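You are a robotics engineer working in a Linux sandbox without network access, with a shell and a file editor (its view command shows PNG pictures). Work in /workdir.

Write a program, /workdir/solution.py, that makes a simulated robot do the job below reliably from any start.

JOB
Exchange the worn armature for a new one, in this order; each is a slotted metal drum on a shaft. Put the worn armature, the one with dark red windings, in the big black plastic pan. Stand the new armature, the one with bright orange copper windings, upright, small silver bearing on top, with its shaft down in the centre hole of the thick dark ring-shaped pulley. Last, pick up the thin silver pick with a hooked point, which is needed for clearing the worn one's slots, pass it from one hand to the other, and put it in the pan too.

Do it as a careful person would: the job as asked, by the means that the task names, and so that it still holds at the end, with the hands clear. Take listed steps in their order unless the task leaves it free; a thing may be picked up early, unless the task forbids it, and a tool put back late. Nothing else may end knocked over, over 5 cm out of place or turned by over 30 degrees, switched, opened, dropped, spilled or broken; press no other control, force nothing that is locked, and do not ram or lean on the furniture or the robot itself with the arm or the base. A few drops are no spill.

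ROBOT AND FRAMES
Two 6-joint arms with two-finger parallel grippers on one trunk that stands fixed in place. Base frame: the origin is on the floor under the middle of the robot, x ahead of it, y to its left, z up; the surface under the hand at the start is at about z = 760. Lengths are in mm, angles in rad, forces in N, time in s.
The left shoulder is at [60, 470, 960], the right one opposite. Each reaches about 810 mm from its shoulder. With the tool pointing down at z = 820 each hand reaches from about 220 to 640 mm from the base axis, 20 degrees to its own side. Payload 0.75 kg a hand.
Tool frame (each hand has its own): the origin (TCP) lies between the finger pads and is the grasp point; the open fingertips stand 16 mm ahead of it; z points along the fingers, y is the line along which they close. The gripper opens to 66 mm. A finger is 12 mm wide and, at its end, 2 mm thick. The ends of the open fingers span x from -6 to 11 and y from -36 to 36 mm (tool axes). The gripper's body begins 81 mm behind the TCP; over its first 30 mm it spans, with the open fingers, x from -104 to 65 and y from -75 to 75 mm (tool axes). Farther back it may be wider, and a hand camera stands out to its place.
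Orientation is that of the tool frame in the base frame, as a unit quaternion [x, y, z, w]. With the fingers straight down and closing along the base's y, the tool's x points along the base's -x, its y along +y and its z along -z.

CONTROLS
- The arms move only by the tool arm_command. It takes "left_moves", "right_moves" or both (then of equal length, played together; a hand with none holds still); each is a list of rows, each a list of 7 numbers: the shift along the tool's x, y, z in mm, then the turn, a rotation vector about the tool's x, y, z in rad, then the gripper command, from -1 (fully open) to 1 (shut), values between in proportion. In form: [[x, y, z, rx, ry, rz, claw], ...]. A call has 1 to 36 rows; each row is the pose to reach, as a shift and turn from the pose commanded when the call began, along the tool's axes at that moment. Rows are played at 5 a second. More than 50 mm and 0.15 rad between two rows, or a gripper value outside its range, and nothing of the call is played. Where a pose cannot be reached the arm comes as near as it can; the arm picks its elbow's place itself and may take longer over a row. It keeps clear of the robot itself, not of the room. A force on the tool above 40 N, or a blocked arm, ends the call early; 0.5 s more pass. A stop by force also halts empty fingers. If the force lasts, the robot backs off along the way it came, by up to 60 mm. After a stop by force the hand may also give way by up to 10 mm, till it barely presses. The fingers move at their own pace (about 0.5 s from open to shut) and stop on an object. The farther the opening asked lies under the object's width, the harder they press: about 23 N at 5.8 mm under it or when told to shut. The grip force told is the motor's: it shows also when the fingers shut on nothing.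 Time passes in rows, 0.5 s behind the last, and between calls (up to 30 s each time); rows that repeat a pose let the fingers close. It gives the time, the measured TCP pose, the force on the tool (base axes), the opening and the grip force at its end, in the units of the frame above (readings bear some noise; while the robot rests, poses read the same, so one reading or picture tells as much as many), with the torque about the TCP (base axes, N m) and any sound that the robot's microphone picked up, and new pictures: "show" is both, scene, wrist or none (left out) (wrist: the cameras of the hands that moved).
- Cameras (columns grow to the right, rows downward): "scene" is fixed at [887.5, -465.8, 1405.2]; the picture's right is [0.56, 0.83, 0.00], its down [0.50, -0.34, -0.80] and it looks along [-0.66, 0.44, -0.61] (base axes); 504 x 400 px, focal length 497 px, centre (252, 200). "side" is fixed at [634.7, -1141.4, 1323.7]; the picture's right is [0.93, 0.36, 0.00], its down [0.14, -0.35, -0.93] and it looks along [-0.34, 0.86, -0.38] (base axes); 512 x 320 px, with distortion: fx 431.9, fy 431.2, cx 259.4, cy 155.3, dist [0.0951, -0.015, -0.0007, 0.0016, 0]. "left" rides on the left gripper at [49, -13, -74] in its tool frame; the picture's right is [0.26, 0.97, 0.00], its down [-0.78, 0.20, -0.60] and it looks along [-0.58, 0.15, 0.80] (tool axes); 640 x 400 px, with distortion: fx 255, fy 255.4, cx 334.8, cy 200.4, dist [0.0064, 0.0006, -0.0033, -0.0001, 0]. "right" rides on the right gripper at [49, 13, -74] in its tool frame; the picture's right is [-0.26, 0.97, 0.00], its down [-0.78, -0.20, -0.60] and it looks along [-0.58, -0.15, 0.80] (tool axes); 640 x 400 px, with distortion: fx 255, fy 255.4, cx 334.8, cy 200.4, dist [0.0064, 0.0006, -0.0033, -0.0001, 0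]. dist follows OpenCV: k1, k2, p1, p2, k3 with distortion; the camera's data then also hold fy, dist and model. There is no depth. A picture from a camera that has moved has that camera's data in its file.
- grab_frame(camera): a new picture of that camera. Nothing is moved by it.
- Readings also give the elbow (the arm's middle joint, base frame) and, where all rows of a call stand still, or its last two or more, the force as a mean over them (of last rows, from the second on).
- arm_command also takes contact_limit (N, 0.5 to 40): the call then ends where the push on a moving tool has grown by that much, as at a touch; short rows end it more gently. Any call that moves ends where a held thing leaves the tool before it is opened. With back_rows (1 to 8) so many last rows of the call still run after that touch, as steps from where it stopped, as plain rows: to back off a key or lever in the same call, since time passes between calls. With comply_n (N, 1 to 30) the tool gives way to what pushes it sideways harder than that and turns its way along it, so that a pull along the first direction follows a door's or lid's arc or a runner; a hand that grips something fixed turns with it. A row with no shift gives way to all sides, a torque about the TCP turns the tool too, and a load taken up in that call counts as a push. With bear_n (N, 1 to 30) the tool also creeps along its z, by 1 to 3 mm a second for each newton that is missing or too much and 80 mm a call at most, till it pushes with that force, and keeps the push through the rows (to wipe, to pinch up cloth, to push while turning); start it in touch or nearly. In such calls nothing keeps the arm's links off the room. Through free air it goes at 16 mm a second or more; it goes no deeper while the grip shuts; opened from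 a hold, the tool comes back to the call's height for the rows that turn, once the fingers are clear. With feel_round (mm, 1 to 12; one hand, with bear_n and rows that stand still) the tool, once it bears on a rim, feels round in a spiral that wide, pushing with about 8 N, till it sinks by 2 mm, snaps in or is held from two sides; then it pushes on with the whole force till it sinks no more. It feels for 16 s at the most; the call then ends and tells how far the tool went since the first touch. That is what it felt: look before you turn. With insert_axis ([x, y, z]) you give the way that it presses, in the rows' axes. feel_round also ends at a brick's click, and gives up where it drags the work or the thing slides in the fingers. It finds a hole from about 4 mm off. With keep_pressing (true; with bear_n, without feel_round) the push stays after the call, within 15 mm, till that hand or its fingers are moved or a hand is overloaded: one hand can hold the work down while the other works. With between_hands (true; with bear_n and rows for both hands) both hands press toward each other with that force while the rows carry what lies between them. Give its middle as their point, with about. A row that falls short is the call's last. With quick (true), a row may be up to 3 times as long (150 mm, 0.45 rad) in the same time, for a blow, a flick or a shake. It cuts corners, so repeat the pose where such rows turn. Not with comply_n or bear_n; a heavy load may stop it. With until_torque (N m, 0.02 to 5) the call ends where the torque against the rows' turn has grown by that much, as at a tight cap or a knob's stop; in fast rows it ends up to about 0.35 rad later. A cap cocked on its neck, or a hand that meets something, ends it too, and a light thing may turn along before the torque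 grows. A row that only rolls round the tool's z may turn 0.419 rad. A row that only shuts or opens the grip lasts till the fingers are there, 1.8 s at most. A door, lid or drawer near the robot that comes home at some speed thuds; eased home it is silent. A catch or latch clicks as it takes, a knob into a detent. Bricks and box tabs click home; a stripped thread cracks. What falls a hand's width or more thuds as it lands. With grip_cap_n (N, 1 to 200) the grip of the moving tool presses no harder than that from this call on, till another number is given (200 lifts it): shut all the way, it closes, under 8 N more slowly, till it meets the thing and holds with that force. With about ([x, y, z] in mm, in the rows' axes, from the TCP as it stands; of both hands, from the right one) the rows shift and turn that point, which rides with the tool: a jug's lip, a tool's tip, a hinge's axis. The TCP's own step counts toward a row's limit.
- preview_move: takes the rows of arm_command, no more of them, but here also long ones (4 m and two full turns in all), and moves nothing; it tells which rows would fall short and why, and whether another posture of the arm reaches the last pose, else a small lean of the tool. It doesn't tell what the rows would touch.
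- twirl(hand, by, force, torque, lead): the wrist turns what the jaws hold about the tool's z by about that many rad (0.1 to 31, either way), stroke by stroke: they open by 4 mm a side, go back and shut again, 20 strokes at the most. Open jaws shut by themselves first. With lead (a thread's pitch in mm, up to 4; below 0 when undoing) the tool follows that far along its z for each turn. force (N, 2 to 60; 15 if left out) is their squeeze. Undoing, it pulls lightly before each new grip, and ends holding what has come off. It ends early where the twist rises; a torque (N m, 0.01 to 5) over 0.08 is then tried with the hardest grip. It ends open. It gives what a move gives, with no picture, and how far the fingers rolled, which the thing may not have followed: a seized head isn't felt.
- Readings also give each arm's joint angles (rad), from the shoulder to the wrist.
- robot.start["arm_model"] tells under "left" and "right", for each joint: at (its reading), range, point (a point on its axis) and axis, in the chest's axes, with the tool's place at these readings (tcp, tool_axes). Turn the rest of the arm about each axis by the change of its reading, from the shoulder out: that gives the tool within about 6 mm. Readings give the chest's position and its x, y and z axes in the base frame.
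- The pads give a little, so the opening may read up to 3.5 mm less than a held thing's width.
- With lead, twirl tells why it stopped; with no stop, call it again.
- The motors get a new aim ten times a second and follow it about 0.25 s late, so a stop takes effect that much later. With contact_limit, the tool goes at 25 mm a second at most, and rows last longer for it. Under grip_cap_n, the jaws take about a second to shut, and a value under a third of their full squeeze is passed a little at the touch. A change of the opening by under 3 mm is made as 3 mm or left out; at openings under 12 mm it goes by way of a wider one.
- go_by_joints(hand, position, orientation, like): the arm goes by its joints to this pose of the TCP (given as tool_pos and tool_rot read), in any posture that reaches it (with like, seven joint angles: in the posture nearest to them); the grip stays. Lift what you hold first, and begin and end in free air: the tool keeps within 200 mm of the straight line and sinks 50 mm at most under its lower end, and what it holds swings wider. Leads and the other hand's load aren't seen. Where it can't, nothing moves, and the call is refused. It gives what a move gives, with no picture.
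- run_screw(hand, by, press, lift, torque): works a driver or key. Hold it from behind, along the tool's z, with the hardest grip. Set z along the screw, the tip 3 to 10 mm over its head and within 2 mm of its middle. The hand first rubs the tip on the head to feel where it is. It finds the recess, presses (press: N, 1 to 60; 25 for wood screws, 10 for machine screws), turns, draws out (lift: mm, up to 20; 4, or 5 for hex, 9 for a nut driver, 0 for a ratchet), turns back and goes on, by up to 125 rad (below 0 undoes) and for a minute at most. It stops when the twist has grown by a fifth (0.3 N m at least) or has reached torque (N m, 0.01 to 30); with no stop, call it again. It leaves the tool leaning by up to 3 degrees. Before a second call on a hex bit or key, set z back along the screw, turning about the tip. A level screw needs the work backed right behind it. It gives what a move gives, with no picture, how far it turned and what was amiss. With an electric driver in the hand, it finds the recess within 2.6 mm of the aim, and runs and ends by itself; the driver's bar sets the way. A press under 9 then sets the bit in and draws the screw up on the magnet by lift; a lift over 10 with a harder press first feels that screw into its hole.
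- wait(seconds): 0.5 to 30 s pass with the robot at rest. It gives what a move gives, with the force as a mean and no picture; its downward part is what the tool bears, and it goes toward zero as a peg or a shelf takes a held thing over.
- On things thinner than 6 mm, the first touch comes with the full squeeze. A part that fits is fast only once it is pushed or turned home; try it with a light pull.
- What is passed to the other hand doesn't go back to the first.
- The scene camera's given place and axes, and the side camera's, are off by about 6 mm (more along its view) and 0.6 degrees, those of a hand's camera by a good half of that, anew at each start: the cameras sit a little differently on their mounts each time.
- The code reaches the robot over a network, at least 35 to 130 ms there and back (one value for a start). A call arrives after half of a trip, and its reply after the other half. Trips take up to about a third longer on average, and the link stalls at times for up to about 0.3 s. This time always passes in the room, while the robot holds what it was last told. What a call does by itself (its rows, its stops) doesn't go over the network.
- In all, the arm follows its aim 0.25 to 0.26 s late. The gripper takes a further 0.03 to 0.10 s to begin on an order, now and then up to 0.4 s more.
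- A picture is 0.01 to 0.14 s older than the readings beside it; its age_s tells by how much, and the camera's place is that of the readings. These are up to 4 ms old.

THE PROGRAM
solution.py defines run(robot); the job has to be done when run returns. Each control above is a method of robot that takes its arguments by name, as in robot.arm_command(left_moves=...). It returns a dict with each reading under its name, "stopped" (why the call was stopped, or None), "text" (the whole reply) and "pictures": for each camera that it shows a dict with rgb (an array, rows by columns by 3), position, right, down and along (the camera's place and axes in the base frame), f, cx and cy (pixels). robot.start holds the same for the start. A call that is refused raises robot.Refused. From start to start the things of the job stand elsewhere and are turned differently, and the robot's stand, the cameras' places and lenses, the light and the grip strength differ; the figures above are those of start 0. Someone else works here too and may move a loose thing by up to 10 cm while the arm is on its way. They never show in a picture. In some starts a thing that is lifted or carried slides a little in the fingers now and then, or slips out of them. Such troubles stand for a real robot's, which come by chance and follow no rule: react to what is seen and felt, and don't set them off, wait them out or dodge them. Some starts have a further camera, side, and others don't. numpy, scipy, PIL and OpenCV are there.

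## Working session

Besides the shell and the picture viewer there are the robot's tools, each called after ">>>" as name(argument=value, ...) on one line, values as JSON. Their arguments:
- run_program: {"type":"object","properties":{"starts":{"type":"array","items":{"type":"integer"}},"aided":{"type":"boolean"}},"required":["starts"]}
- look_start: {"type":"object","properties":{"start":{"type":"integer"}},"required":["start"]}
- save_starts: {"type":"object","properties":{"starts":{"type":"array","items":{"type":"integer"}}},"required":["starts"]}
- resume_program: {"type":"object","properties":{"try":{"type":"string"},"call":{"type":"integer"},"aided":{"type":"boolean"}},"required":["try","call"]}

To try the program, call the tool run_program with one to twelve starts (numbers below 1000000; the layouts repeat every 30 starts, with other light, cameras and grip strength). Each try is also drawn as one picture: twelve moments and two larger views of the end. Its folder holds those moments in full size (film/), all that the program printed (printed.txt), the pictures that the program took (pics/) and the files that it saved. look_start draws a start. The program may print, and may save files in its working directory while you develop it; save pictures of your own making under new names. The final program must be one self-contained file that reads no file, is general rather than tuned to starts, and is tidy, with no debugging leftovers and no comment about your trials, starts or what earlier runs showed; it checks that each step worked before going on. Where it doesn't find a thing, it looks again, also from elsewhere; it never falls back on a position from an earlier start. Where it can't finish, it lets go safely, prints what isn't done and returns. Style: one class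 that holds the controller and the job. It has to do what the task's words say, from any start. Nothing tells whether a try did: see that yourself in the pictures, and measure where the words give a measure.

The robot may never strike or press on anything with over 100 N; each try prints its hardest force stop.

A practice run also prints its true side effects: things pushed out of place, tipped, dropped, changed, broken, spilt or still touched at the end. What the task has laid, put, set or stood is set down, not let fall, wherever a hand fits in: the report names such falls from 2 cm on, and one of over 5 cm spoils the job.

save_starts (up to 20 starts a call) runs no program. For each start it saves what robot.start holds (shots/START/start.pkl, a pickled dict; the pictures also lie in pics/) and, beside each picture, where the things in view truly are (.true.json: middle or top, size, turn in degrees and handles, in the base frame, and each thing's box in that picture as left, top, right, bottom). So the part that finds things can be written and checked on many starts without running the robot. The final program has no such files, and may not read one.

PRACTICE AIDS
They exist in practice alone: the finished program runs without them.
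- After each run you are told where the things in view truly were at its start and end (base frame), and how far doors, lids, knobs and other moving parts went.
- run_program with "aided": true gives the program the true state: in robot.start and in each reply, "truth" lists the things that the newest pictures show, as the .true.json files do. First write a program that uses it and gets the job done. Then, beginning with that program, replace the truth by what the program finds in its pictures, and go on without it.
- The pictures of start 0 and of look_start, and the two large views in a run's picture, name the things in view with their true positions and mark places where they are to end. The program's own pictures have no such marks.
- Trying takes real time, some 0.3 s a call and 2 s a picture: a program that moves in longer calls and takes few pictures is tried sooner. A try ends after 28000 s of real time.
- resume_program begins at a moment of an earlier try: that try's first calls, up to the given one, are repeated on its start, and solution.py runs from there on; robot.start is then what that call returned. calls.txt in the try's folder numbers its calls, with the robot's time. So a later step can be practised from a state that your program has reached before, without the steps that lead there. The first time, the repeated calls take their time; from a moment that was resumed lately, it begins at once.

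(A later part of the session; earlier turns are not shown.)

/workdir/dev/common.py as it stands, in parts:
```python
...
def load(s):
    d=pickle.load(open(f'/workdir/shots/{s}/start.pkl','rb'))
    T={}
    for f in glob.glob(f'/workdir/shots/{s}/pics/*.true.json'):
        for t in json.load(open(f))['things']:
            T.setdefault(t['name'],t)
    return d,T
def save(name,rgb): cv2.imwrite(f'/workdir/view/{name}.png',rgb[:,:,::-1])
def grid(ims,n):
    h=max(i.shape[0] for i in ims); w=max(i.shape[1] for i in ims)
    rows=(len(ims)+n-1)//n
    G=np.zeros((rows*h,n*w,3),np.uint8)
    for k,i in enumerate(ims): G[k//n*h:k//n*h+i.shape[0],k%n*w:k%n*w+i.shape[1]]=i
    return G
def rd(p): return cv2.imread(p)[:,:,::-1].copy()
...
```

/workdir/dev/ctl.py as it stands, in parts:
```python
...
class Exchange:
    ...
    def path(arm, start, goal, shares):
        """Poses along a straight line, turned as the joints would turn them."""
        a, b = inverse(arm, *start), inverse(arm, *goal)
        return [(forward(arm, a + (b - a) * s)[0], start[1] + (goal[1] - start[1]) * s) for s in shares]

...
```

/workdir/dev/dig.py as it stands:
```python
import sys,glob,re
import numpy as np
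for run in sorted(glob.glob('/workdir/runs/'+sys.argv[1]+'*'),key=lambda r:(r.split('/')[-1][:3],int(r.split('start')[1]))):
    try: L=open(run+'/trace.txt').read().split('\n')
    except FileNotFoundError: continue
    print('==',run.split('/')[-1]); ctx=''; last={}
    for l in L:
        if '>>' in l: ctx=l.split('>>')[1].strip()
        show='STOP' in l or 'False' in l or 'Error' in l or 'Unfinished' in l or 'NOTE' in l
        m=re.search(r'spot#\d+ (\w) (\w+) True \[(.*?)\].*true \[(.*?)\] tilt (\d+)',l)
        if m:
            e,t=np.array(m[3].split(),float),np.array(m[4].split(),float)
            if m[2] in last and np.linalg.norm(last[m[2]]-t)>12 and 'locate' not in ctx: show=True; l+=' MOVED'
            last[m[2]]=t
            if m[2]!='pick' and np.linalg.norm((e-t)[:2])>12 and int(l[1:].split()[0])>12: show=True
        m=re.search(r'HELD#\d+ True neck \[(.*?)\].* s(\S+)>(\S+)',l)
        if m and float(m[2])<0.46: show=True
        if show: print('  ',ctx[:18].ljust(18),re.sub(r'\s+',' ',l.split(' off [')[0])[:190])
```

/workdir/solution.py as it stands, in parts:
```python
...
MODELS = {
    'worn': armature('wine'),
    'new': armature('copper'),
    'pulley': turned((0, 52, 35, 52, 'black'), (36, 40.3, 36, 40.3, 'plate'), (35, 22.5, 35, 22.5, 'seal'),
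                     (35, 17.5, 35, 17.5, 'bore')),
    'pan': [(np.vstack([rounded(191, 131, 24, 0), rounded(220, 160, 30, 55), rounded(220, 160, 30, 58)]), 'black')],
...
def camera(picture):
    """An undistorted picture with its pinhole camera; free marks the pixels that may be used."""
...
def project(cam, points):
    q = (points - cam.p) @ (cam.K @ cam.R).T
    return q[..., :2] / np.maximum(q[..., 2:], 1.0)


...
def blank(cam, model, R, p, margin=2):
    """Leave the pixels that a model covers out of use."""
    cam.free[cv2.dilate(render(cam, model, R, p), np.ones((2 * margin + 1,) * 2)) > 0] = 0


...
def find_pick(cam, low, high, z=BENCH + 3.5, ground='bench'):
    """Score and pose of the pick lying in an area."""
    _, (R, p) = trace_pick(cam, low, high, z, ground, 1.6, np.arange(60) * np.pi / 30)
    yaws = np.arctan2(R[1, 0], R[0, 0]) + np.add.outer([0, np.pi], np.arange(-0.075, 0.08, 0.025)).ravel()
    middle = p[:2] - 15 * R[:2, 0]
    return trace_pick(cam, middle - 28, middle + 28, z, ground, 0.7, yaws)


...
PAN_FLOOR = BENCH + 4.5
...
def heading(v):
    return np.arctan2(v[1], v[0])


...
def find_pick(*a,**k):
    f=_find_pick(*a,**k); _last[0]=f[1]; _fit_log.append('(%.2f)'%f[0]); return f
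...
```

```bash
cd /workdir/dev; python dig.py 015 | cut -c1-210
```

```text
== 015_start12
   take_armature righ [22 t41] spot#10 r worn False [ 453.3 -170.6 815. ] tilt 0 az 0 (-) true [ 451 -177 815] tilt 0 yaw -169.0
   carry right        [31 t54] HELD#12 True neck [ 7.1 -0.2 14.5] pitch 5 roll -0.0 c [ 412.2 -365.3 904.3] tilt 16 s0.43>0.48 true [ 409 -368 903] tilt 16 yaw -161.0
== 015_start14
   survey left new    [44 t82] spot#16 l new False [325.4 283. 815.9] tilt 0 az 0 (-) true [317 284 815] tilt 0 yaw 37.0
== 015_start15
   take_armature righ [26 t50] HELD#11 True neck [ 3.2 0.1 12.2] pitch 5 roll 0.3 c [ 356. -113.1 839.7] tilt 1 s0.43>0.56 true [ 346 -115 839] tilt 0 yaw -27.0
   locate right worn  [42 t81] spot#14 r worn True [ 356. -313.5 801.8] tilt 53 az 53 (s0.64 w0.85) true [ 344 -314 801] tilt 53 yaw -21.0
   survey left new    [45 t89] spot#16 l new False [372.7 249.4 816.2] tilt 0 az 0 (-) true [390 263 815] tilt 0 yaw 169.0
== 015_start16
   survey left new    [50 t90] spot#16 l new False [405.6 271.1 814.6] tilt 0 az 0 (-) true [408 276 815] tilt 0 yaw -86.0
   survey left new    [52 t94] spot#18 l new True [430.5 279.2 815. ] tilt 0 az 0 (s0.63 w0.93) true [408 276 815] tilt 0 yaw -86.0
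   locate left pulley [54 t96] spot#19 l pulley True [482.1 46. 790. ] tilt 0 az 0 (s0.78 w1.13) true [470 50 778] tilt 0 yaw -90.0
   locate left new    [56 t100] spot#20 l new True [423. 271.9 815. ] tilt 0 az 0 (s0.64 w0.93) true [408 276 815] tilt 0 yaw -86.0
   take_armature left [58 t103] spot#21 l new True [424.2 271. 815. ] tilt 0 az 0 (s0.61 w0.99) true [408 276 815] tilt 0 yaw -86.0
   take_armature left [60 t105] spot#22 l new True [424.7 270.3 815. ] tilt 0 az 0 (s0.57 w0.96) true [408 276 815] tilt 0 yaw -86.0
   take_armature left [62 t107] spot#23 l new True [424.6 270. 815. ] tilt 0 az 0 (s0.52 w0.90) true [408 276 815] tilt 0 yaw -86.0
   locate left new    [81 t134] spot#27 l new True [484.4 43.7 816.4] tilt 0 az 0 (s0.59 w0.81) true [469 51 818] tilt 0 yaw -130.0
   locate left new    [128 t228] spot#35 l new True [484.6 44. 816. ] tilt 0 az 0 (s0.58 w0.81) true [469 51 818] tilt 0 yaw -130.0
== 015_start17
   locate right worn  [16 t37] spot#7 r worn True [432.6 -21.8 815. ] tilt 0 az 0 (s0.60 w0.90) true [423 -33 815] tilt 0 yaw -174.0
   take_armature righ [18 t39] spot#8 r worn True [431.5 -22.3 815. ] tilt 0 az 0 (s0.50 w0.81) true [423 -33 815] tilt 0 yaw -174.0
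   take_armature righ [20 t41] spot#9 r worn True [429.9 -23.1 815. ] tilt 0 az 0 (s0.52 w0.85) true [423 -33 815] tilt 0 yaw -174.0
   locate right pan   [38 t71] spot#13 r pan True [ 370.4 -270. 815. ] tilt 0 az 144 (s0.89 w1.25) true [ 360 -277 789] tilt 0 yaw 143.0
   locate right worn  [40 t74] spot#14 r worn False [ 393.6 -284.1 800. ] tilt 52 az 0 (s0.41 w0.61) (-) (-) true [ 380 -284 801] tilt 53 yaw 112.0
   overview worn      [43 t78] spot#15 r worn True [ 391.1 -276.3 800.9] tilt 52 az 3 (s0.52 w0.71) (s0.51 w0.71) (-) (-) true [ 380 -284 801] tilt 53 yaw 112.0
   survey left new    [46 t88] spot#17 l new False [277.2 171.7 814.7] tilt 0 az 0 (-) (-) (-) true [271 190 815] tilt 0 yaw -12.0
   survey left new    [48 t93] spot#19 l new True [275.5 202.7 815. ] tilt 0 az 0 (s0.60 w0.86) true [271 190 815] tilt 0 yaw -12.0
   locate left new    [78 t132] spot#28 l new True [429.1 108.8 815.3] tilt 0 az 0 (s0.51 w0.71) (s0.49 w0.72) (-) (-) (-) true [417 102 818] tilt 0 yaw -5.0
   locate right pan   [115 t207] spot#34 r pan True [ 373.3 -273.6 815. ] tilt 0 az 143 (s0.67 w1.03) true [ 360 -277 789] tilt 0 yaw 143.0
   locate right worn  [117 t209] spot#35 r worn True [ 393.7 -280.8 800.6] tilt 53 az 4 (s0.49 w0.68) (s0.50 w0.69) (-) true [ 380 -284 801] tilt 53 yaw 112.0
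   locate left new    [120 t218] spot#36 l new True [429.1 108.8 816.2] tilt 0 az 0 (s0.50 w0.72) (s0.51 w0.75) (-) (-) (-) true [417 102 818] tilt 0 yaw -5.0
== 015_start19
   survey right worn  [9 t23] spot#4 r worn False [395.2 -68.3 815. ] tilt 0 az 0 (-) (-) (-) true [399 -72 815] tilt 0 yaw 4.0
   survey left new    [43 t82] spot#16 l new False [386.2 318.7 814.9] tilt 0 az 0 (-) true [393 308 815] tilt 0 yaw -45.0
   take_armature left [51 t96] spot#21 l new False [401.5 309.5 815. ] tilt 0 az 0 (-) true [336 268 797] tilt 53 yaw -52.0
   take_armature left [52 t97] << take_armature False
   locate left new    [54 t101] spot#22 l new False [401.5 309.5 815. ] tilt 0 az 0 (-) (-) (-) true [336 268 797] tilt 53 yaw -52.0
   overview new       [57 t105] spot#23 l new True [345. 271.4 795.2] tilt 53 az 33 (s0.66 w0.95) true [336 268 797] tilt 53 yaw -52.0
   take_armature left [71 t122] HELD#27 True neck [ 8.1 -0.4 10.4] pitch 2 roll -0.6 c [337.7 265.1 843.9] tilt 8 s0.19>0.42 true [330 265 844] tilt 10 yaw -45.0
   rehang left        [75 t134] HELD#28 True neck [ 5.9 0.1 11. ] pitch 27 roll 0.0 c [349.2 272.1 840.2] tilt 19 s0.27>0.58 true [337 272 837] tilt 19 yaw -42.0
== 015_start22
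   survey right worn  [9 t23] spot#4 r worn False [426.3 -96.3 815. ] tilt 0 az 0 (-) (-) (-) (-) (-) true [423 -95 815] tilt 0 yaw -83.0
   take_armature righ [18 t39] spot#8 r worn True [429.7 -84.5 815. ] tilt 0 az 0 (s0.52 w0.80) true [423 -95 815] tilt 0 yaw -83.0
   locate right worn  [43 t76] spot#14 r worn True [ 427.2 -272.1 802.3] tilt 53 az 73 (s0.62 w0.87) true [ 418 -280 801] tilt 53 yaw -41.0
   survey left new    [46 t84] spot#16 l new False [360.1 261.7 814.6] tilt 0 az 0 (-) true [348 270 815] tilt 0 yaw -144.0
   survey left new    [48 t88] spot#18 l new True [347.8 283.2 815. ] tilt 0 az 0 (s0.61 w0.92) true [348 270 815] tilt 0 yaw -144.0
   lower_into_pulley  [70 t117] HELD#26 True neck [ 3.2 0.1 13.9] pitch 23 roll -0.1 c [472. 59.8 865.3] tilt 0 s0.45>0.45 true [467 53 865] tilt 1 yaw -126.0
   locate right pan   [122 t218] spot#33 r pan True [ 445.1 -298.8 815. ] tilt 0 az 114 (s0.69 w1.06) true [ 433 -303 789] tilt 0 yaw -66.0
== 015_start24
   carry right        [31 t56] HELD#12 True neck [ 4.5 0.1 12.5] pitch 1 roll -0.1 c [ 350.5 -290.2 907.1] tilt 20 s0.42>0.42 true [ 347 -289 904] tilt 16 yaw 44.0
   take_armature left [55 t102] spot#22 l new False [424. 212.3 815. ] tilt 0 az 0 (-) true [454 272 797] tilt 53 yaw -90.0
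   take_armature left [56 t103] << take_armature False
   take_armature left [74 t128] HELD#27 True neck [ 5.1 -0.1 13. ] pitch 15 roll -0.1 c [460.2 284.1 842. ] tilt 17 s0.23>0.58 true [458 281 842] tilt 16 yaw -90.0
   carry left         [77 t139] HELD#28 True neck [ 8.2 -0.4 30.5] pitch 11 roll 0.1 c [427.5 50.5 857.6] tilt 4 s0.31>0.59 true [424 47 856] tilt 4 yaw -23.0
== 015_start25
   survey left new    [44 t84] spot#16 l new False None None true [362 274 815] tilt 0 yaw 146.0
   survey left new    [46 t88] spot#18 l new True [371.3 284.5 815. ] tilt 0 az 0 (s0.73 w0.82) true [362 274 815] tilt 0 yaw 146.0
== 015_start27
   locate right pan   [14 t33] spot#6 r pan True [ 342.7 -267.7 815. ] tilt 0 az 31 (s0.89 w1.25) true [ 356 -277 789] tilt 0 yaw 30.0
   locate right worn  [16 t37] spot#7 r worn True [447. 0.3 815. ] tilt 0 az 0 (s0.64 w0.95) true [462 -15 815] tilt 0 yaw -66.0
   take_armature righ [18 t39] spot#8 r worn True [447.2 0.6 815. ] tilt 0 az 0 (s0.59 w0.86) true [462 -15 815] tilt 0 yaw -66.0
   take_armature righ [22 t43] spot#9 r worn True [448.1 0.8 815. ] tilt 0 az 0 (s0.51 w0.80) true [462 -15 815] tilt 0 yaw -66.0
   take_armature righ [24 t45] spot#10 r worn True [449.3 0.5 815. ] tilt 0 az 0 (s0.47 w0.75) true [462 -15 815] tilt 0 yaw -66.0
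   take_armature righ [28 t50] HELD#11 True neck [ 3.3 -0.3 12.1] pitch 29 roll 0.3 c [449.2 -1.3 843.1] tilt 1 s0.44>0.48 true [463 -16 842] tilt 0 yaw -65.0
   locate right pan   [40 t78] spot#13 r pan True [ 347.9 -267. 815. ] tilt 0 az 31 (s0.83 w1.19) true [ 356 -277 789] tilt 0 yaw 30.0
   locate right worn  [42 t80] spot#14 r worn True [ 364.6 -250.7 800.6] tilt 53 az 44 (s0.61 w0.86) true [ 371 -263 801] tilt 53 yaw -71.0
== 015_start28
   survey left new    [45 t79] spot#16 l new False [381.7 314. 813.9] tilt 0 az 0 (-) true [385 322 815] tilt 0 yaw -53.0
   carry left         [64 t108] HELD#25 True neck [ 6.5 -0.1 18.9] pitch 24 roll -0.0 c [477.4 53.4 865.7] tilt 1 s0.39>0.44 true [469 56 867] tilt 0 yaw -45.0
   lower_into_pulley  [69 t116] HELD#26 True neck [ 6.7 0. 18.8] pitch 24 roll 0.3 c [475.1 51.4 865.9] tilt 1 s0.45>0.45 true [467 54 867] tilt 1 yaw -45.0
== 015_start29
   locate right worn  [16 t37] spot#7 r worn True [450.4 -14.6 815. ] tilt 0 az 0 (s0.61 w0.90) true [445 -27 815] tilt 0 yaw 172.0
   take_armature righ [18 t40] spot#8 r worn True [449.5 -15.5 815. ] tilt 0 az 0 (s0.51 w0.77) true [445 -27 815] tilt 0 yaw 172.0
   take_armature righ [26 t47] spot#10 r worn False [449.2 -16.3 815. ] tilt 0 az 0 (-) true [445 -27 815] tilt 0 yaw 172.0
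   take_armature righ [30 t52] HELD#11 True neck [ 2.7 -0. 10.6] pitch 28 roll 0.0 c [448.2 -17.8 845.8] tilt 0 s0.34>0.41 true [446 -28 844] tilt 0 yaw 172.0
   survey left new    [47 t91] spot#15 l pulley True [431.1 105.3 790. ] tilt 0 az 0 (s0.84 w1.18) true [420 100 778] tilt 0 yaw -90.0
   survey left new    [47 t91] spot#16 l new False [364.2 368.7 814.7] tilt 0 az 0 (-) true [358 375 815] tilt 0 yaw 5.0
   survey left new    [49 t95] spot#18 l new True [344.3 378.2 815. ] tilt 0 az 0 (s0.66 w0.95) true [358 375 815] tilt 0 yaw 5.0
   take_armature left [57 t106] spot#22 l new False [359. 382.9 815. ] tilt 0 az 0 (-) true [435 418 798] tilt 90 yaw -64.0
   take_armature left [58 t107] << take_armature False
   take_armature left [66 t121] spot#26 l new False [434.8 423.5 800.1] tilt 92 az -153 (-) true [435 418 798] tilt 90 yaw -64.0
   take_armature left [72 t132] HELD#27 True neck [ 3.2 -0.2 12.1] pitch -5 roll -0.2 c [445.6 429.2 845.1] tilt 27 s0.14>0.65 true [447 422 843] tilt 26 yaw -1.0
```

View /workdir/runs/015_start22/film.png

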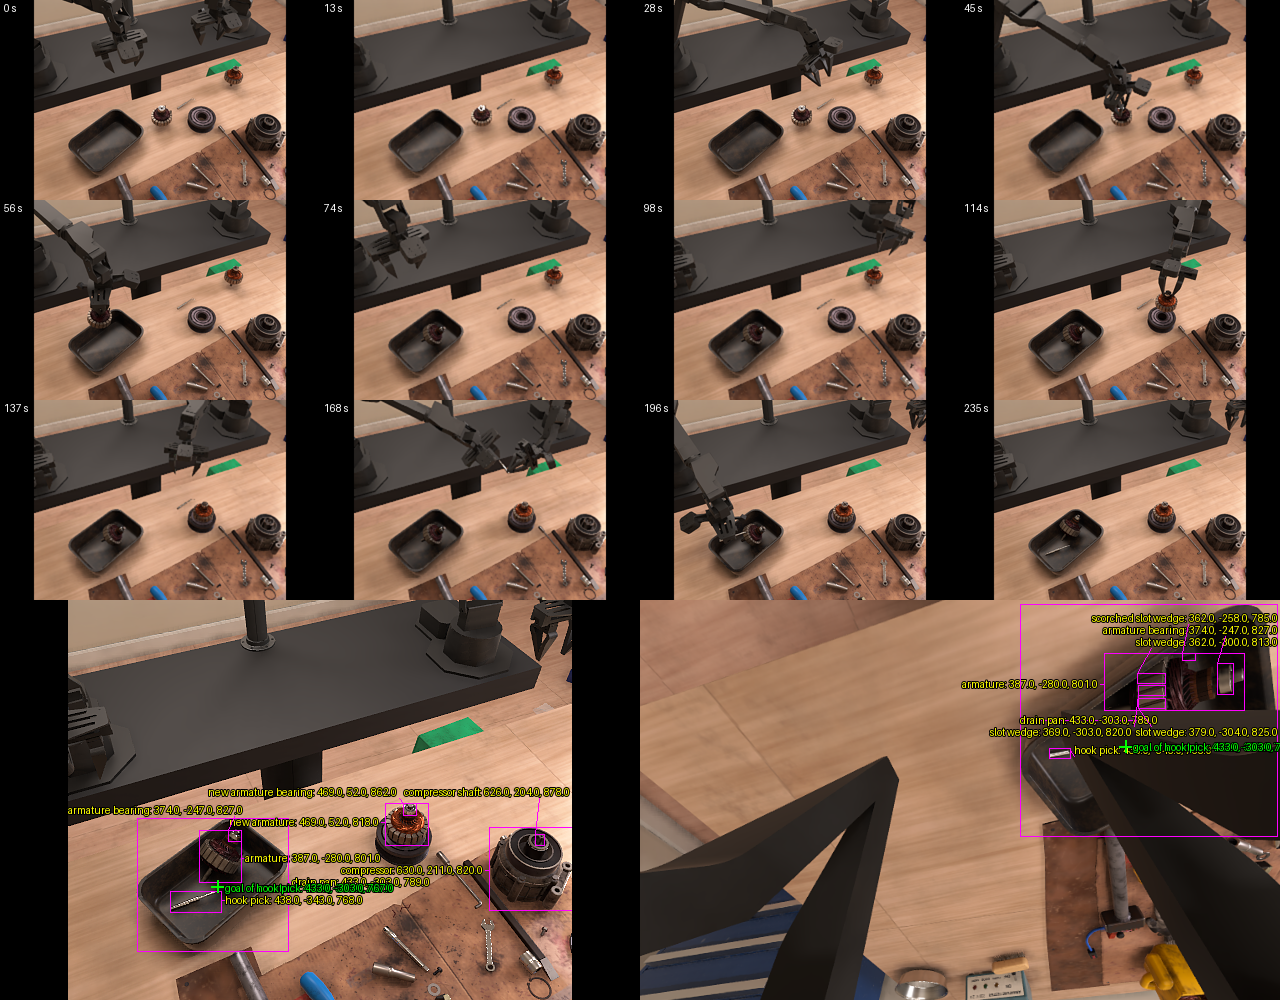

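```bash
cd /workdir/runs; grep -n -A60 ">> bring_over right pan" 015_start22/trace.txt | tail -48 | sed 's/ off \[.*//' | cut -c1-200; for r in 015_*; do echo $r $(grep "spot#.* r worn True" $r/trace.txt | grep -o "true \[.*\] tilt 5.*yaw [-0-9.]*" | sed 's/ off.*//' | tr '\n' ';'); done
```

```text
86-[57 t102]  move l [348 276 861] err [ 0.3 -1.9  1.9] 0.8 F [-5  4  4] gap 43.90 bend 2.13 
87-[58 t103]  move l [348 276 861] err [-0.1 -1.3  0.1] 0.3 F [2 0 6] gap 43.90 bend 2.13 
88-[59 t103] spot#23 l new True [349.1 274.1 815. ] tilt 0 az 0 (s0.46 w0.78) true [348 270 815] tilt 0 yaw -144.0
89-[60 t104]  move l [347 276 861] err [-0.2 -0.4 -0.6] 0.3 F [13 -4 -4] gap 43.90 bend 2.13 
90-[61 t106]  grip l [36 30 26  0  0] F [ 4 -1  0] gap 25.90 32.00 
91-[62 t107]  move l [347 276 886] err [-0.7 -0.2 -0.8] 0.4 F [  0  -1 -16] gap 25.90 bend 2.10 
92-[63 t107] HELD#24 True neck [ 3.1  0.1 13.9] pitch 23 roll -0.2 c [348.4 274.2 839.2] tilt 0 s0.48>0.48 true [347 270 839] tilt 0 yaw -143.0
93-[63 t107] << take_armature True
94-[63 t107] >> rehang left
95-[63 t107] << rehang True
96-[63 t107] >> bring_over left pulley
97-[63 t107] >> carry left
98-[64 t114]  move l [470  62 921] err [ 1.1  3.2 -4.4] 1.0 F [0 0 1] gap 25.90 bend 1.07 
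99-[64 t114] << carry True
--
157:[107 t187] >> bring_over right pan
158-[107 t187] >> carry right
159-[109 t196]  move r [ 446 -350  865] err [1.  2.3 1. ] 0.7 F [4 0 6] gap 7.90 bend 1.61 
160-[109 t196] << carry True
161-[110 t196] unshifted pan s0.56 true [ 433 -303  789] tilt 0 yaw -66.0
162-[110 t196] >> carry right
163-[111 t198]  move r [ 446 -350  865] err [-0.2 -0.3 -0.9] 0.3 F [14  4  0] gap 7.90 bend 1.62 
164-[111 t198] << carry True
165-[111 t198] >> lay_pick right
166-[111 t198] >> touch_down right
167-[112 t200]  move r [ 446 -350  788] err [-1.2  1.  -0.9] 0.6 F [2 1 5] gap 7.70 bend 1.67 
168-[113 t202]  move r [ 446 -350  777] err [-1.   0.8  3.6] 0.3 F [-1  1 17] gap 7.70 bend 1.68 
169-[113 t202] >> let_go right
170-[115 t204]  grip r [10 18 18] F [0 0 0] gap 18.20 0.10 
171-[116 t206]  move r [ 445 -348  841] err [-0.2  0.9 -1.5] 0.3 F [-1  0 -9] gap 18.20 bend 1.65 
172-[117 t212]  move r [ 430 -358  962] err [ 1.  -1.8  0.5] 0.2 F [13  4 -1] gap 60.00 bend 1.53 
173-[119 t216]  move r [ 429 -304  948] err [-0.7  0.3 -0.4] 0.4 F [-14  -6   0] gap 60.00 bend 1.49 
174-[120 t216] pick_binned#32 True (0.36) (0.41) true [ 438 -343  768] tilt 90 yaw -91.0
175-[120 t216] >> worn_binned
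176-[120 t216] >> locate right pan
177-[121 t218]  move r [ 407 -295 1091] err [0.7 0.3 0.4] 0.3 F [ 0 -1 -9] gap 60.00 bend 1.13 
178-[122 t218] spot#33 r pan True [ 445.1 -298.8  815. ] tilt 0 az 114 (s0.69 w1.06) true [ 433 -303  789] tilt 0 yaw -66.0
179-[122 t218] >> locate right worn
180-[123 t221]  move r [ 414 -272  981] err [-0.6  0.2  0.9] 0.1 F [3 0 6] gap 60.00 bend 1.41 
181-[124 t221] spot#34 r worn True [ 396.  -275.4  799.5] tilt 54 az 111 (-) (s0.60 w0.86) true [ 387 -280  801] tilt 53 yaw -84.0
182-[124 t221] << worn_binned yes
183-[124 t221] >> new_seated
184-[124 t221] >> locate left new
185-[125 t224]  move r [ 320 -450 1000] err [0.3 0.5 1.6] 0.6 F [14  2  1] gap 60.00 bend 1.89 
186-[126 t229]  move l [425  87 983] err [-3.1 -2.6 -1.5] 0.2 F [-13  17  -5] gap 59.50 bend 1.08 
187-[127 t229] spot#35 l new True [476.6  59.9 816.9] tilt 0 az 0 (s0.55 w0.79) (s0.55 w0.82) true [469  52 818] tilt 0 yaw -125.0
188-[127 t229] << new_seated yes
189-[128 t235]  move l [ 320  450 1000] err [-0.5 -0.9  1.3] 1.0 F [12 -2  1] gap 59.50 bend 1.90 
015_start12 true [ 390 -384 801] tilt 53 yaw -176.0;true [ 391 -384 801] tilt 53 yaw -176.0;
015_start14 true [ 346 -206 801] tilt 53 yaw 157.0;true [ 346 -206 801] tilt 53 yaw 157.0;
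015_start15 true [ 344 -314 801] tilt 53 yaw -21.0;true [ 344 -313 801] tilt 53 yaw -21.0;
015_start16 true [ 440 -273 801] tilt 53 yaw -84.0;true [ 440 -273 801] tilt 53 yaw -84.0;
015_start17 true [ 380 -284 801] tilt 53 yaw 112.0;true [ 380 -284 801] tilt 53 yaw 112.0;
015_start19 true [ 411 -329 801] tilt 53 yaw -37.0;true [ 411 -329 801] tilt 53 yaw -37.0;
015_start22 true [ 418 -280 801] tilt 53 yaw -41.0;true [ 387 -280 801] tilt 53 yaw -84.0;
015_start24 true [ 320 -288 801] tilt 53 yaw 67.0;true [ 320 -287 801] tilt 53 yaw 67.0;
015_start25 true [ 327 -237 801] tilt 53 yaw -43.0;true [ 328 -238 801] tilt 53 yaw -43.0;
015_start27 true [ 371 -263 801] tilt 53 yaw -71.0;true [ 371 -263 801] tilt 53 yaw -71.0;
015_start28 true [ 382 -224 801] tilt 53 yaw -69.0;true [ 382 -224 801] tilt 53 yaw -69.0;
015_start29 true [ 307 -267 801] tilt 53 yaw -156.0;true [ 306 -267 801] tilt 53 yaw -156.0;
```

```bash
cd /workdir/runs/015_start22; ls film pics | head -60; cd /workdir/dev; python - <<'E'
from common import *
import pickle,glob
fs=sorted(glob.glob('/workdir/runs/015_start22/pics/*scene.png'))
print(fs)
fl=sorted(glob.glob('/workdir/runs/015_start22/film/*'))
print(fl)
E
```

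```text
film:
00_0s.png
01_13s.png
02_28s.png
03_45s.png
04_56s.png
05_74s.png
06_98s.png
07_114s.png
08_137s.png
09_168s.png
10_196s.png
11_235s.png

pics:
000_left.json
000_left.png
000_right.json
000_right.png
000_scene.json
000_scene.png
000_side.json
000_side.png
001_scene.json
001_scene.png
004_left.json
004_left.png
007_right.json
007_right.png
010_right.json
010_right.png
012_right.json
012_right.png
015_right.json
015_right.png
016_scene.json
016_scene.png
019_right.json
019_right.png
021_right.json
021_right.png
024_right.json
024_right.png
028_right.json
028_right.png
032_right.json
032_right.png
037_right.json
037_right.png
040_scene.json
040_scene.png
041_right.json
041_right.png
053_right.json
053_right.png
055_right.json
055_right.png
060_left.json
060_left.png
062_left.json
['/workdir/runs/015_start22/pics/000_scene.png', '/workdir/runs/015_start22/pics/001_scene.png', '/workdir/runs/015_start22/pics/016_scene.png', '/workdir/runs/015_start22/pics/040_scene.png', '/workdir/runs/015_start22/pics/083_scene.png', '/workdir/runs/015_start22/pics/136_scene.png']
['/workdir/runs/015_start22/film/00_0s.png', '/workdir/runs/015_start22/film/01_13s.png', '/workdir/runs/015_start22/film/02_28s.png', '/workdir/runs/015_start22/film/03_45s.png', '/workdir/runs/015_start22/film/04_56s.png', '/workdir/runs/015_start22/film/05_74s.png', '/workdir/runs/015_start22/film/06_98s.png', '/workdir/runs/015_start22/film/07_114s.png', '/workdir/runs/015_start22/film/08_137s.png', '/workdir/runs/015_start22/film/09_168s.png', '/workdir/runs/015_start22/film/10_196s.png', '/workdir/runs/015_start22/film/11_235s.png']
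```

```bash
cd /workdir/dev; python - <<'E'
from common import *
import glob
r='/workdir/runs/015_start22/'
ims=[rd(r+'film/09_168s.png'),rd(r+'pics/136_scene.png'),rd(r+'film/11_235s.png')]
ims=[cv2.resize(i[170:370,30:280],None,fx=2.1,fy=2.1,interpolation=cv2.INTER_CUBIC) for i in ims]
fs=sorted(glob.glob(r+'pics/*right.png'))[-4:]
print(fs)
ims+=[cv2.resize(rd(f),(525,420)) for f in fs[:3]]
save('a',grid(ims,3))
E
python - <<'E'
import pickle,glob,sys
sys.path.insert(0,'/workdir/dev')
for f in sorted(glob.glob('/workdir/runs/015_start22/cam*.pkl'))[-8:]:
    d=pickle.load(open(f,'rb')); print(f[-10:],d['truth']['armature']['centre'],d['truth']['armature']['yaw'])
E
```

```text
['/workdir/runs/015_start22/pics/145_right.png', '/workdir/runs/015_start22/pics/147_right.png', '/workdir/runs/015_start22/pics/149_right.png', '/workdir/runs/015_start22/pics/151_right.png']
cam084.pkl [418.0, -280.0, 801.0] -41.0
cam087.pkl [418.0, -280.0, 801.0] -41.0
cam098.pkl [418.0, -280.0, 801.0] -41.0
cam118.pkl [387.0, -280.0, 801.0] -84.0
cam120.pkl [387.0, -280.0, 801.0] -84.0
cam122.pkl [387.0, -280.0, 801.0] -84.0
cam124.pkl [387.0, -280.0, 801.0] -84.0
cam127.pkl [387.0, -280.0, 801.0] -84.0
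```

View /workdir/view/a.png

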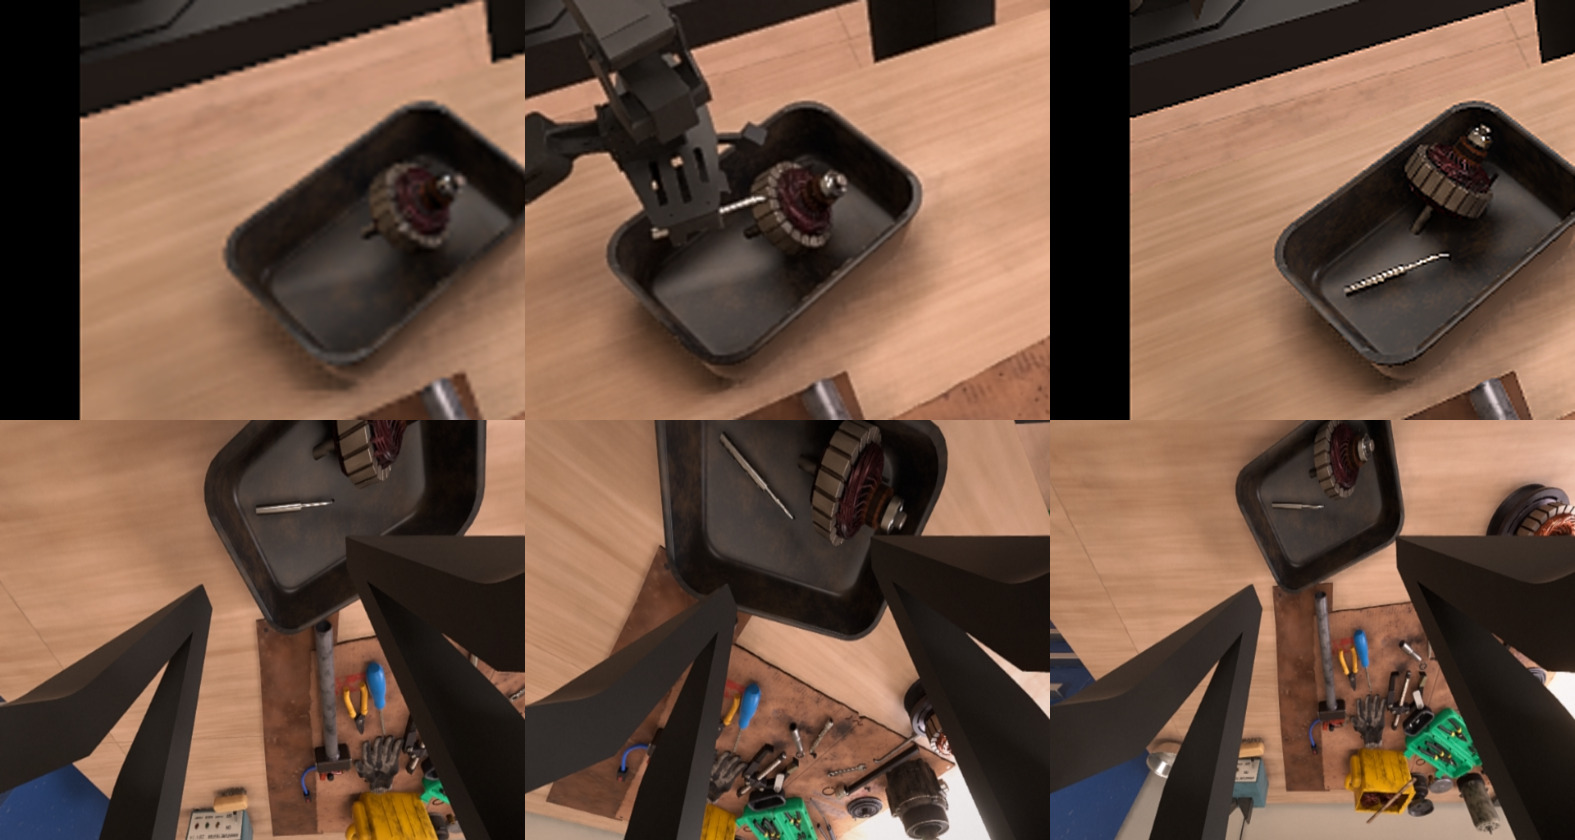

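```bash
cd /workdir/runs; grep -h "pick_binned#" 0{08,09,10,15}*/trace.txt | cut -c1-120; grep -h "spot#.* pick " 015*/trace.txt | sed 's/ off .*//' | cut -c1-150; grep -h OFFER 015*/trace.txt
```

```text
[134 t220] pick_binned#32 True (0.72) true [ 394 -311  772] tilt 90 yaw -121.0
[123 t209] pick_binned#32 True (0.60) true [ 289 -406  768] tilt 90 yaw -29.0
[133 t229] pick_binned#37 True (0.65) true [ 331 -258  768] tilt 90 yaw 0.0
[130 t237] pick_binned#33 True (0.70) true [ 293 -427  768] tilt 180 yaw 97.0
[125 t224] pick_binned#32 True (0.85) true [ 470 -367  772] tilt 90 yaw -90.0
[111 t193] pick_binned#32 True (0.70) true [ 319 -293  768] tilt 180 yaw 5.0
[113 t212] pick_binned#32 True (0.61) true [ 278 -366  768] tilt 90 yaw -46.0
[121 t213] pick_binned#32 True (0.80) true [ 355 -277  768] tilt 180 yaw 94.0
[113 t204] pick_binned#33 True (0.71) true [ 311 -237  768] tilt 180 yaw 45.0
[135 t249] pick_binned#36 True (0.66) true [ 334 -329  768] tilt 90 yaw 91.0
[120 t216] pick_binned#32 True (0.36) (0.41) true [ 438 -343  768] tilt 90 yaw -91.0
[132 t240] pick_binned#35 True (0.75) true [ 408 -269  772] tilt 90 yaw -90.0
[110 t200] pick_binned#32 True (0.68) true [ 348 -323  768] tilt 180 yaw 15.0
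[108 t204] pick_binned#32 True (0.62) true [ 301 -298  772] tilt 90 yaw 107.0
[120 t208] pick_binned#32 True (0.70) true [ 347 -294  772] tilt 90 yaw 150.0
[130 t249] pick_binned#35 True (0.78) true [ 357 -324  768] tilt 90 yaw 45.0
[87 t147] spot#28 l pick True [322.6 -99.4 763.5] tilt 0 az -145 (0.70) true [332 -90 764] tilt 0 yaw -147.0
[89 t153] spot#29 l pick True [323.2 -98.8 763.5] tilt 0 az -145 (f0.77) true [332 -90 764] tilt 0 yaw -147.0
[91 t155] spot#30 l pick True [325.2 -97.5 763.5] tilt 0 az -145 (f0.75) true [332 -90 764] tilt 0 yaw -147.0
[77 t125] spot#28 l pick True [254.   55.6 763.5] tilt 0 az -86 (0.75) true [253  73 764] tilt 0 yaw -85.0
[79 t130] spot#29 l pick True [253.9  54.1 763.5] tilt 0 az -85 (f0.53) true [253  73 764] tilt 0 yaw -85.0
[81 t132] spot#30 l pick True [253.1  52.6 763.5] tilt 0 az -84 (f0.60) true [253  73 764] tilt 0 yaw -85.0
[80 t142] spot#28 l pick True [278.5  66.  763.5] tilt 0 az -79 (0.74) true [273  85 764] tilt 0 yaw -80.0
[82 t146] spot#29 l pick True [279.1  63.8 763.5] tilt 0 az -79 (f0.57) true [273  85 764] tilt 0 yaw -80.0
[84 t149] spot#30 l pick True [278.3  65.1 763.5] tilt 0 az -78 (f0.59) true [273  85 764] tilt 0 yaw -80.0
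[83 t136] spot#28 l pick True [394.   11.4 763.5] tilt 0 az -102 (0.74) true [388  37 764] tilt 0 yaw -100.0
[85 t142] spot#29 l pick True [392.5   9.2 763.5] tilt 0 az -100 (f0.67) true [388  37 764] tilt 0 yaw -100.0
[87 t144] spot#30 l pick True [393.1   7.7 763.5] tilt 0 az -100 (f0.50) true [388  37 764] tilt 0 yaw -100.0
[80 t136] spot#29 l pick True [336.2 -11.  763.5] tilt 0 az -61 (0.69) true [317   5 764] tilt 0 yaw -62.0
[82 t140] spot#30 l pick True [336.8 -12.5 763.5] tilt 0 az -62 (f0.63) true [317   5 764] tilt 0 yaw -62.0
[85 t144] spot#31 l pick True [338.1 -14.  763.5] tilt 0 az -61 (f0.62) true [317   5 764] tilt 0 yaw -62.0
[100 t173] spot#32 l pick True [330.4 -59.1 763.5] tilt 0 az -72 (0.74) true [321 -38 764] tilt 0 yaw -72.0
[102 t178] spot#33 l pick True [327.5 -63.4 763.5] tilt 0 az -73 (f0.62) true [321 -38 764] tilt 0 yaw -72.0
[104 t180] spot#34 l pick True [329.5 -66.3 763.5] tilt 0 az -72 (f0.53) true [321 -38 764] tilt 0 yaw -72.0
[82 t137] spot#28 l pick True [375.6  23.3 763.5] tilt 0 az -72 (0.70) true [367  39 764] tilt 0 yaw -73.0
[84 t141] spot#29 l pick True [374.8  21.8 763.5] tilt 0 az -72 (f0.63) true [367  39 764] tilt 0 yaw -73.0
[87 t145] spot#30 l pick True [376.1  21.  763.5] tilt 0 az -72 (f0.52) true [367  39 764] tilt 0 yaw -73.0
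[95 t165] spot#31 l pick True [273.7 -73.8 763.5] tilt 0 az -166 (0.84) true [289 -73 764] tilt 0 yaw -167.0
[97 t170] spot#32 l pick True [274.3 -72.5 763.5] tilt 0 az -166 (f0.87) true [289 -73 764] tilt 0 yaw -167.0
[99 t173] spot#33 l pick True [274.9 -72.6 763.5] tilt 0 az -165 (f0.83) true [289 -73 764] tilt 0 yaw -167.0
[78 t133] spot#28 l pick True [317.6  49.  763.5] tilt 0 az 0 (0.76) true [292  49 764] tilt 0 yaw 0.0
[80 t137] spot#29 l pick True [318.2  48.9 763.5] tilt 0 az -2 (f0.63) true [292  49 764] tilt 0 yaw 0.0
[83 t141] spot#30 l pick True [317.4  49.5 763.5] tilt 0 az -1 (f0.57) true [292  49 764] tilt 0 yaw 0.0
[78 t135] spot#28 l pick True [267.2  -7.6 763.5] tilt 0 az 112 (0.81) true [267 -29 764] tilt 0 yaw 112.0
[80 t139] spot#29 l pick True [267.1  -9.1 763.5] tilt 0 az 111 (f0.70) true [267 -29 764] tilt 0 yaw 112.0
[82 t141] spot#30 l pick True [266.3 -11.3 763.5] tilt 0 az 112 (f0.60) true [267 -29 764] tilt 0 yaw 112.0
[80 t136] spot#28 l pick True [312.5 199.5 763.5] tilt 0 az 157 (0.78) true [323 189 764] tilt 0 yaw 156.0
[82 t139] spot#29 l pick True [314.5 198.  763.5] tilt 0 az 158 (f0.72) true [323 189 764] tilt 0 yaw 156.0
[84 t141] spot#30 l pick True [315.8 200.  763.5] tilt 0 az 156 (f0.38) true [323 189 764] tilt 0 yaw 156.0
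[97 t175] spot#31 l pick True [316.2  85.4 763.5] tilt 0 az -97 (0.74) true [315 102 764] tilt 0 yaw -100.0
[99 t180] spot#32 l pick True [314.   80.4 763.5] tilt 0 az -98 (f0.55) true [315 102 764] tilt 0 yaw -100.0
[101 t182] spot#33 l pick True [312.5  79.6 763.5] tilt 0 az -98 (f0.60) true [315 102 764] tilt 0 yaw -100.0
[103 t181] OFFER#31 [ 1.4 -0.6  1.3] [-0.   0.5  0.1] s0.66 True
[93 t157] OFFER#31 [4.2 0.6 2.7] [-0.   0.2  0. ] s0.58 True
[94 t172] OFFER#31 [-0.8  0.6  2.3] [-0.   0.5  0. ] s0.52 True
[101 t173] OFFER#31 [-9.3 -0.1  2.1] [ 0.  -1.9 -0. ] s0.47 True
[95 t168] OFFER#32 [10.4 -0.4  1.3] [ 0.  -0.5  0.2] s0.50 True
[118 t209] OFFER#35 [10.1 -0.  -2.3] [ 0.  -0.1 -0. ] s0.82 True
[98 t170] OFFER#31 [ 3.2 -0.6 -0.1] [-0.   0.6 -0.1] s0.70 True
[112 t200] OFFER#34 [-3.  -0.3  5.2] [-0.  -4.5 -0.2] s0.51 True
[92 t163] OFFER#31 [3.7 0.6 2.8] [ 0.   1.8 -0.1] s0.61 True
[91 t165] OFFER#31 [-1.  -0.2 -2.3] [-0.   0.5 -0.2] s0.56 True
[96 t166] OFFER#31 [ 4.  -1.   0.7] [-0.   1.  -0.2] s0.64 True
[111 t211] OFFER#34 [ 4.8  0.7 -0. ] [ 0.   1.7 -0. ] s0.53 True
```

```bash
cd /workdir/dev; cat > t26.py <<'E'
import sys,pickle,glob
from common import *
exec(open('/workdir/solution.py').read().split('import pickle as _pk')[0])
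def loadcam(f):
    d=pickle.load(open(f,'rb')); pic=dict(d['pic']); pic['rgb']=cv2.imdecode(pic['rgb'],1)
    cam=camera(pic); cam.R,cam.p=d['R'],d['p']; cam.free=np.unpackbits(d['free']).reshape(cam.free.shape)
    return cam,d
if __name__=='__main__':
  ims=[]
  for n in (118,120):
    cam,d=loadcam('/workdir/runs/015_start22/cam%03d.pkl'%n)
    R,p=d['things']['pan']
    for bl in (1,0):
        cam,d=loadcam('/workdir/runs/015_start22/cam%03d.pkl'%n)
        if bl: blank(cam,MODELS['worn'],*d['things']['worn'])
        s,pose=find_pick(cam,p[:2]-100,p[:2]+100,PAN_FLOOR+3.5,'black'); print(n,bl,s,pose[1],np.degrees(heading(pose[0][:,0])))
        im=cam.rgb.copy(); im[cam.free==0]//=3
        cv2.line(im,*[tuple(np.int32(project(cam,pose[0]@x+pose[1])+.5)) for x in ([25,0,0],[-25,0,0])],(0,255,255))
        ims.append(im)
  save('a',grid(ims,2))
E
python t26.py
```

```text
118 1 0.35617414116859436 [ 446.54590651 -360.33336163  768.        ] -91.43239448782707
118 0 0.3835335671901703 [ 446.54590651 -358.93336163  768.        ] -92.86478897565414
120 1 0.4149726331233978 [ 476.74695616 -216.3365435   768.        ] 114.0
120 0 0.6756247878074646 [ 447.44590651 -357.33336163  768.        ] -91.4323944878271
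```

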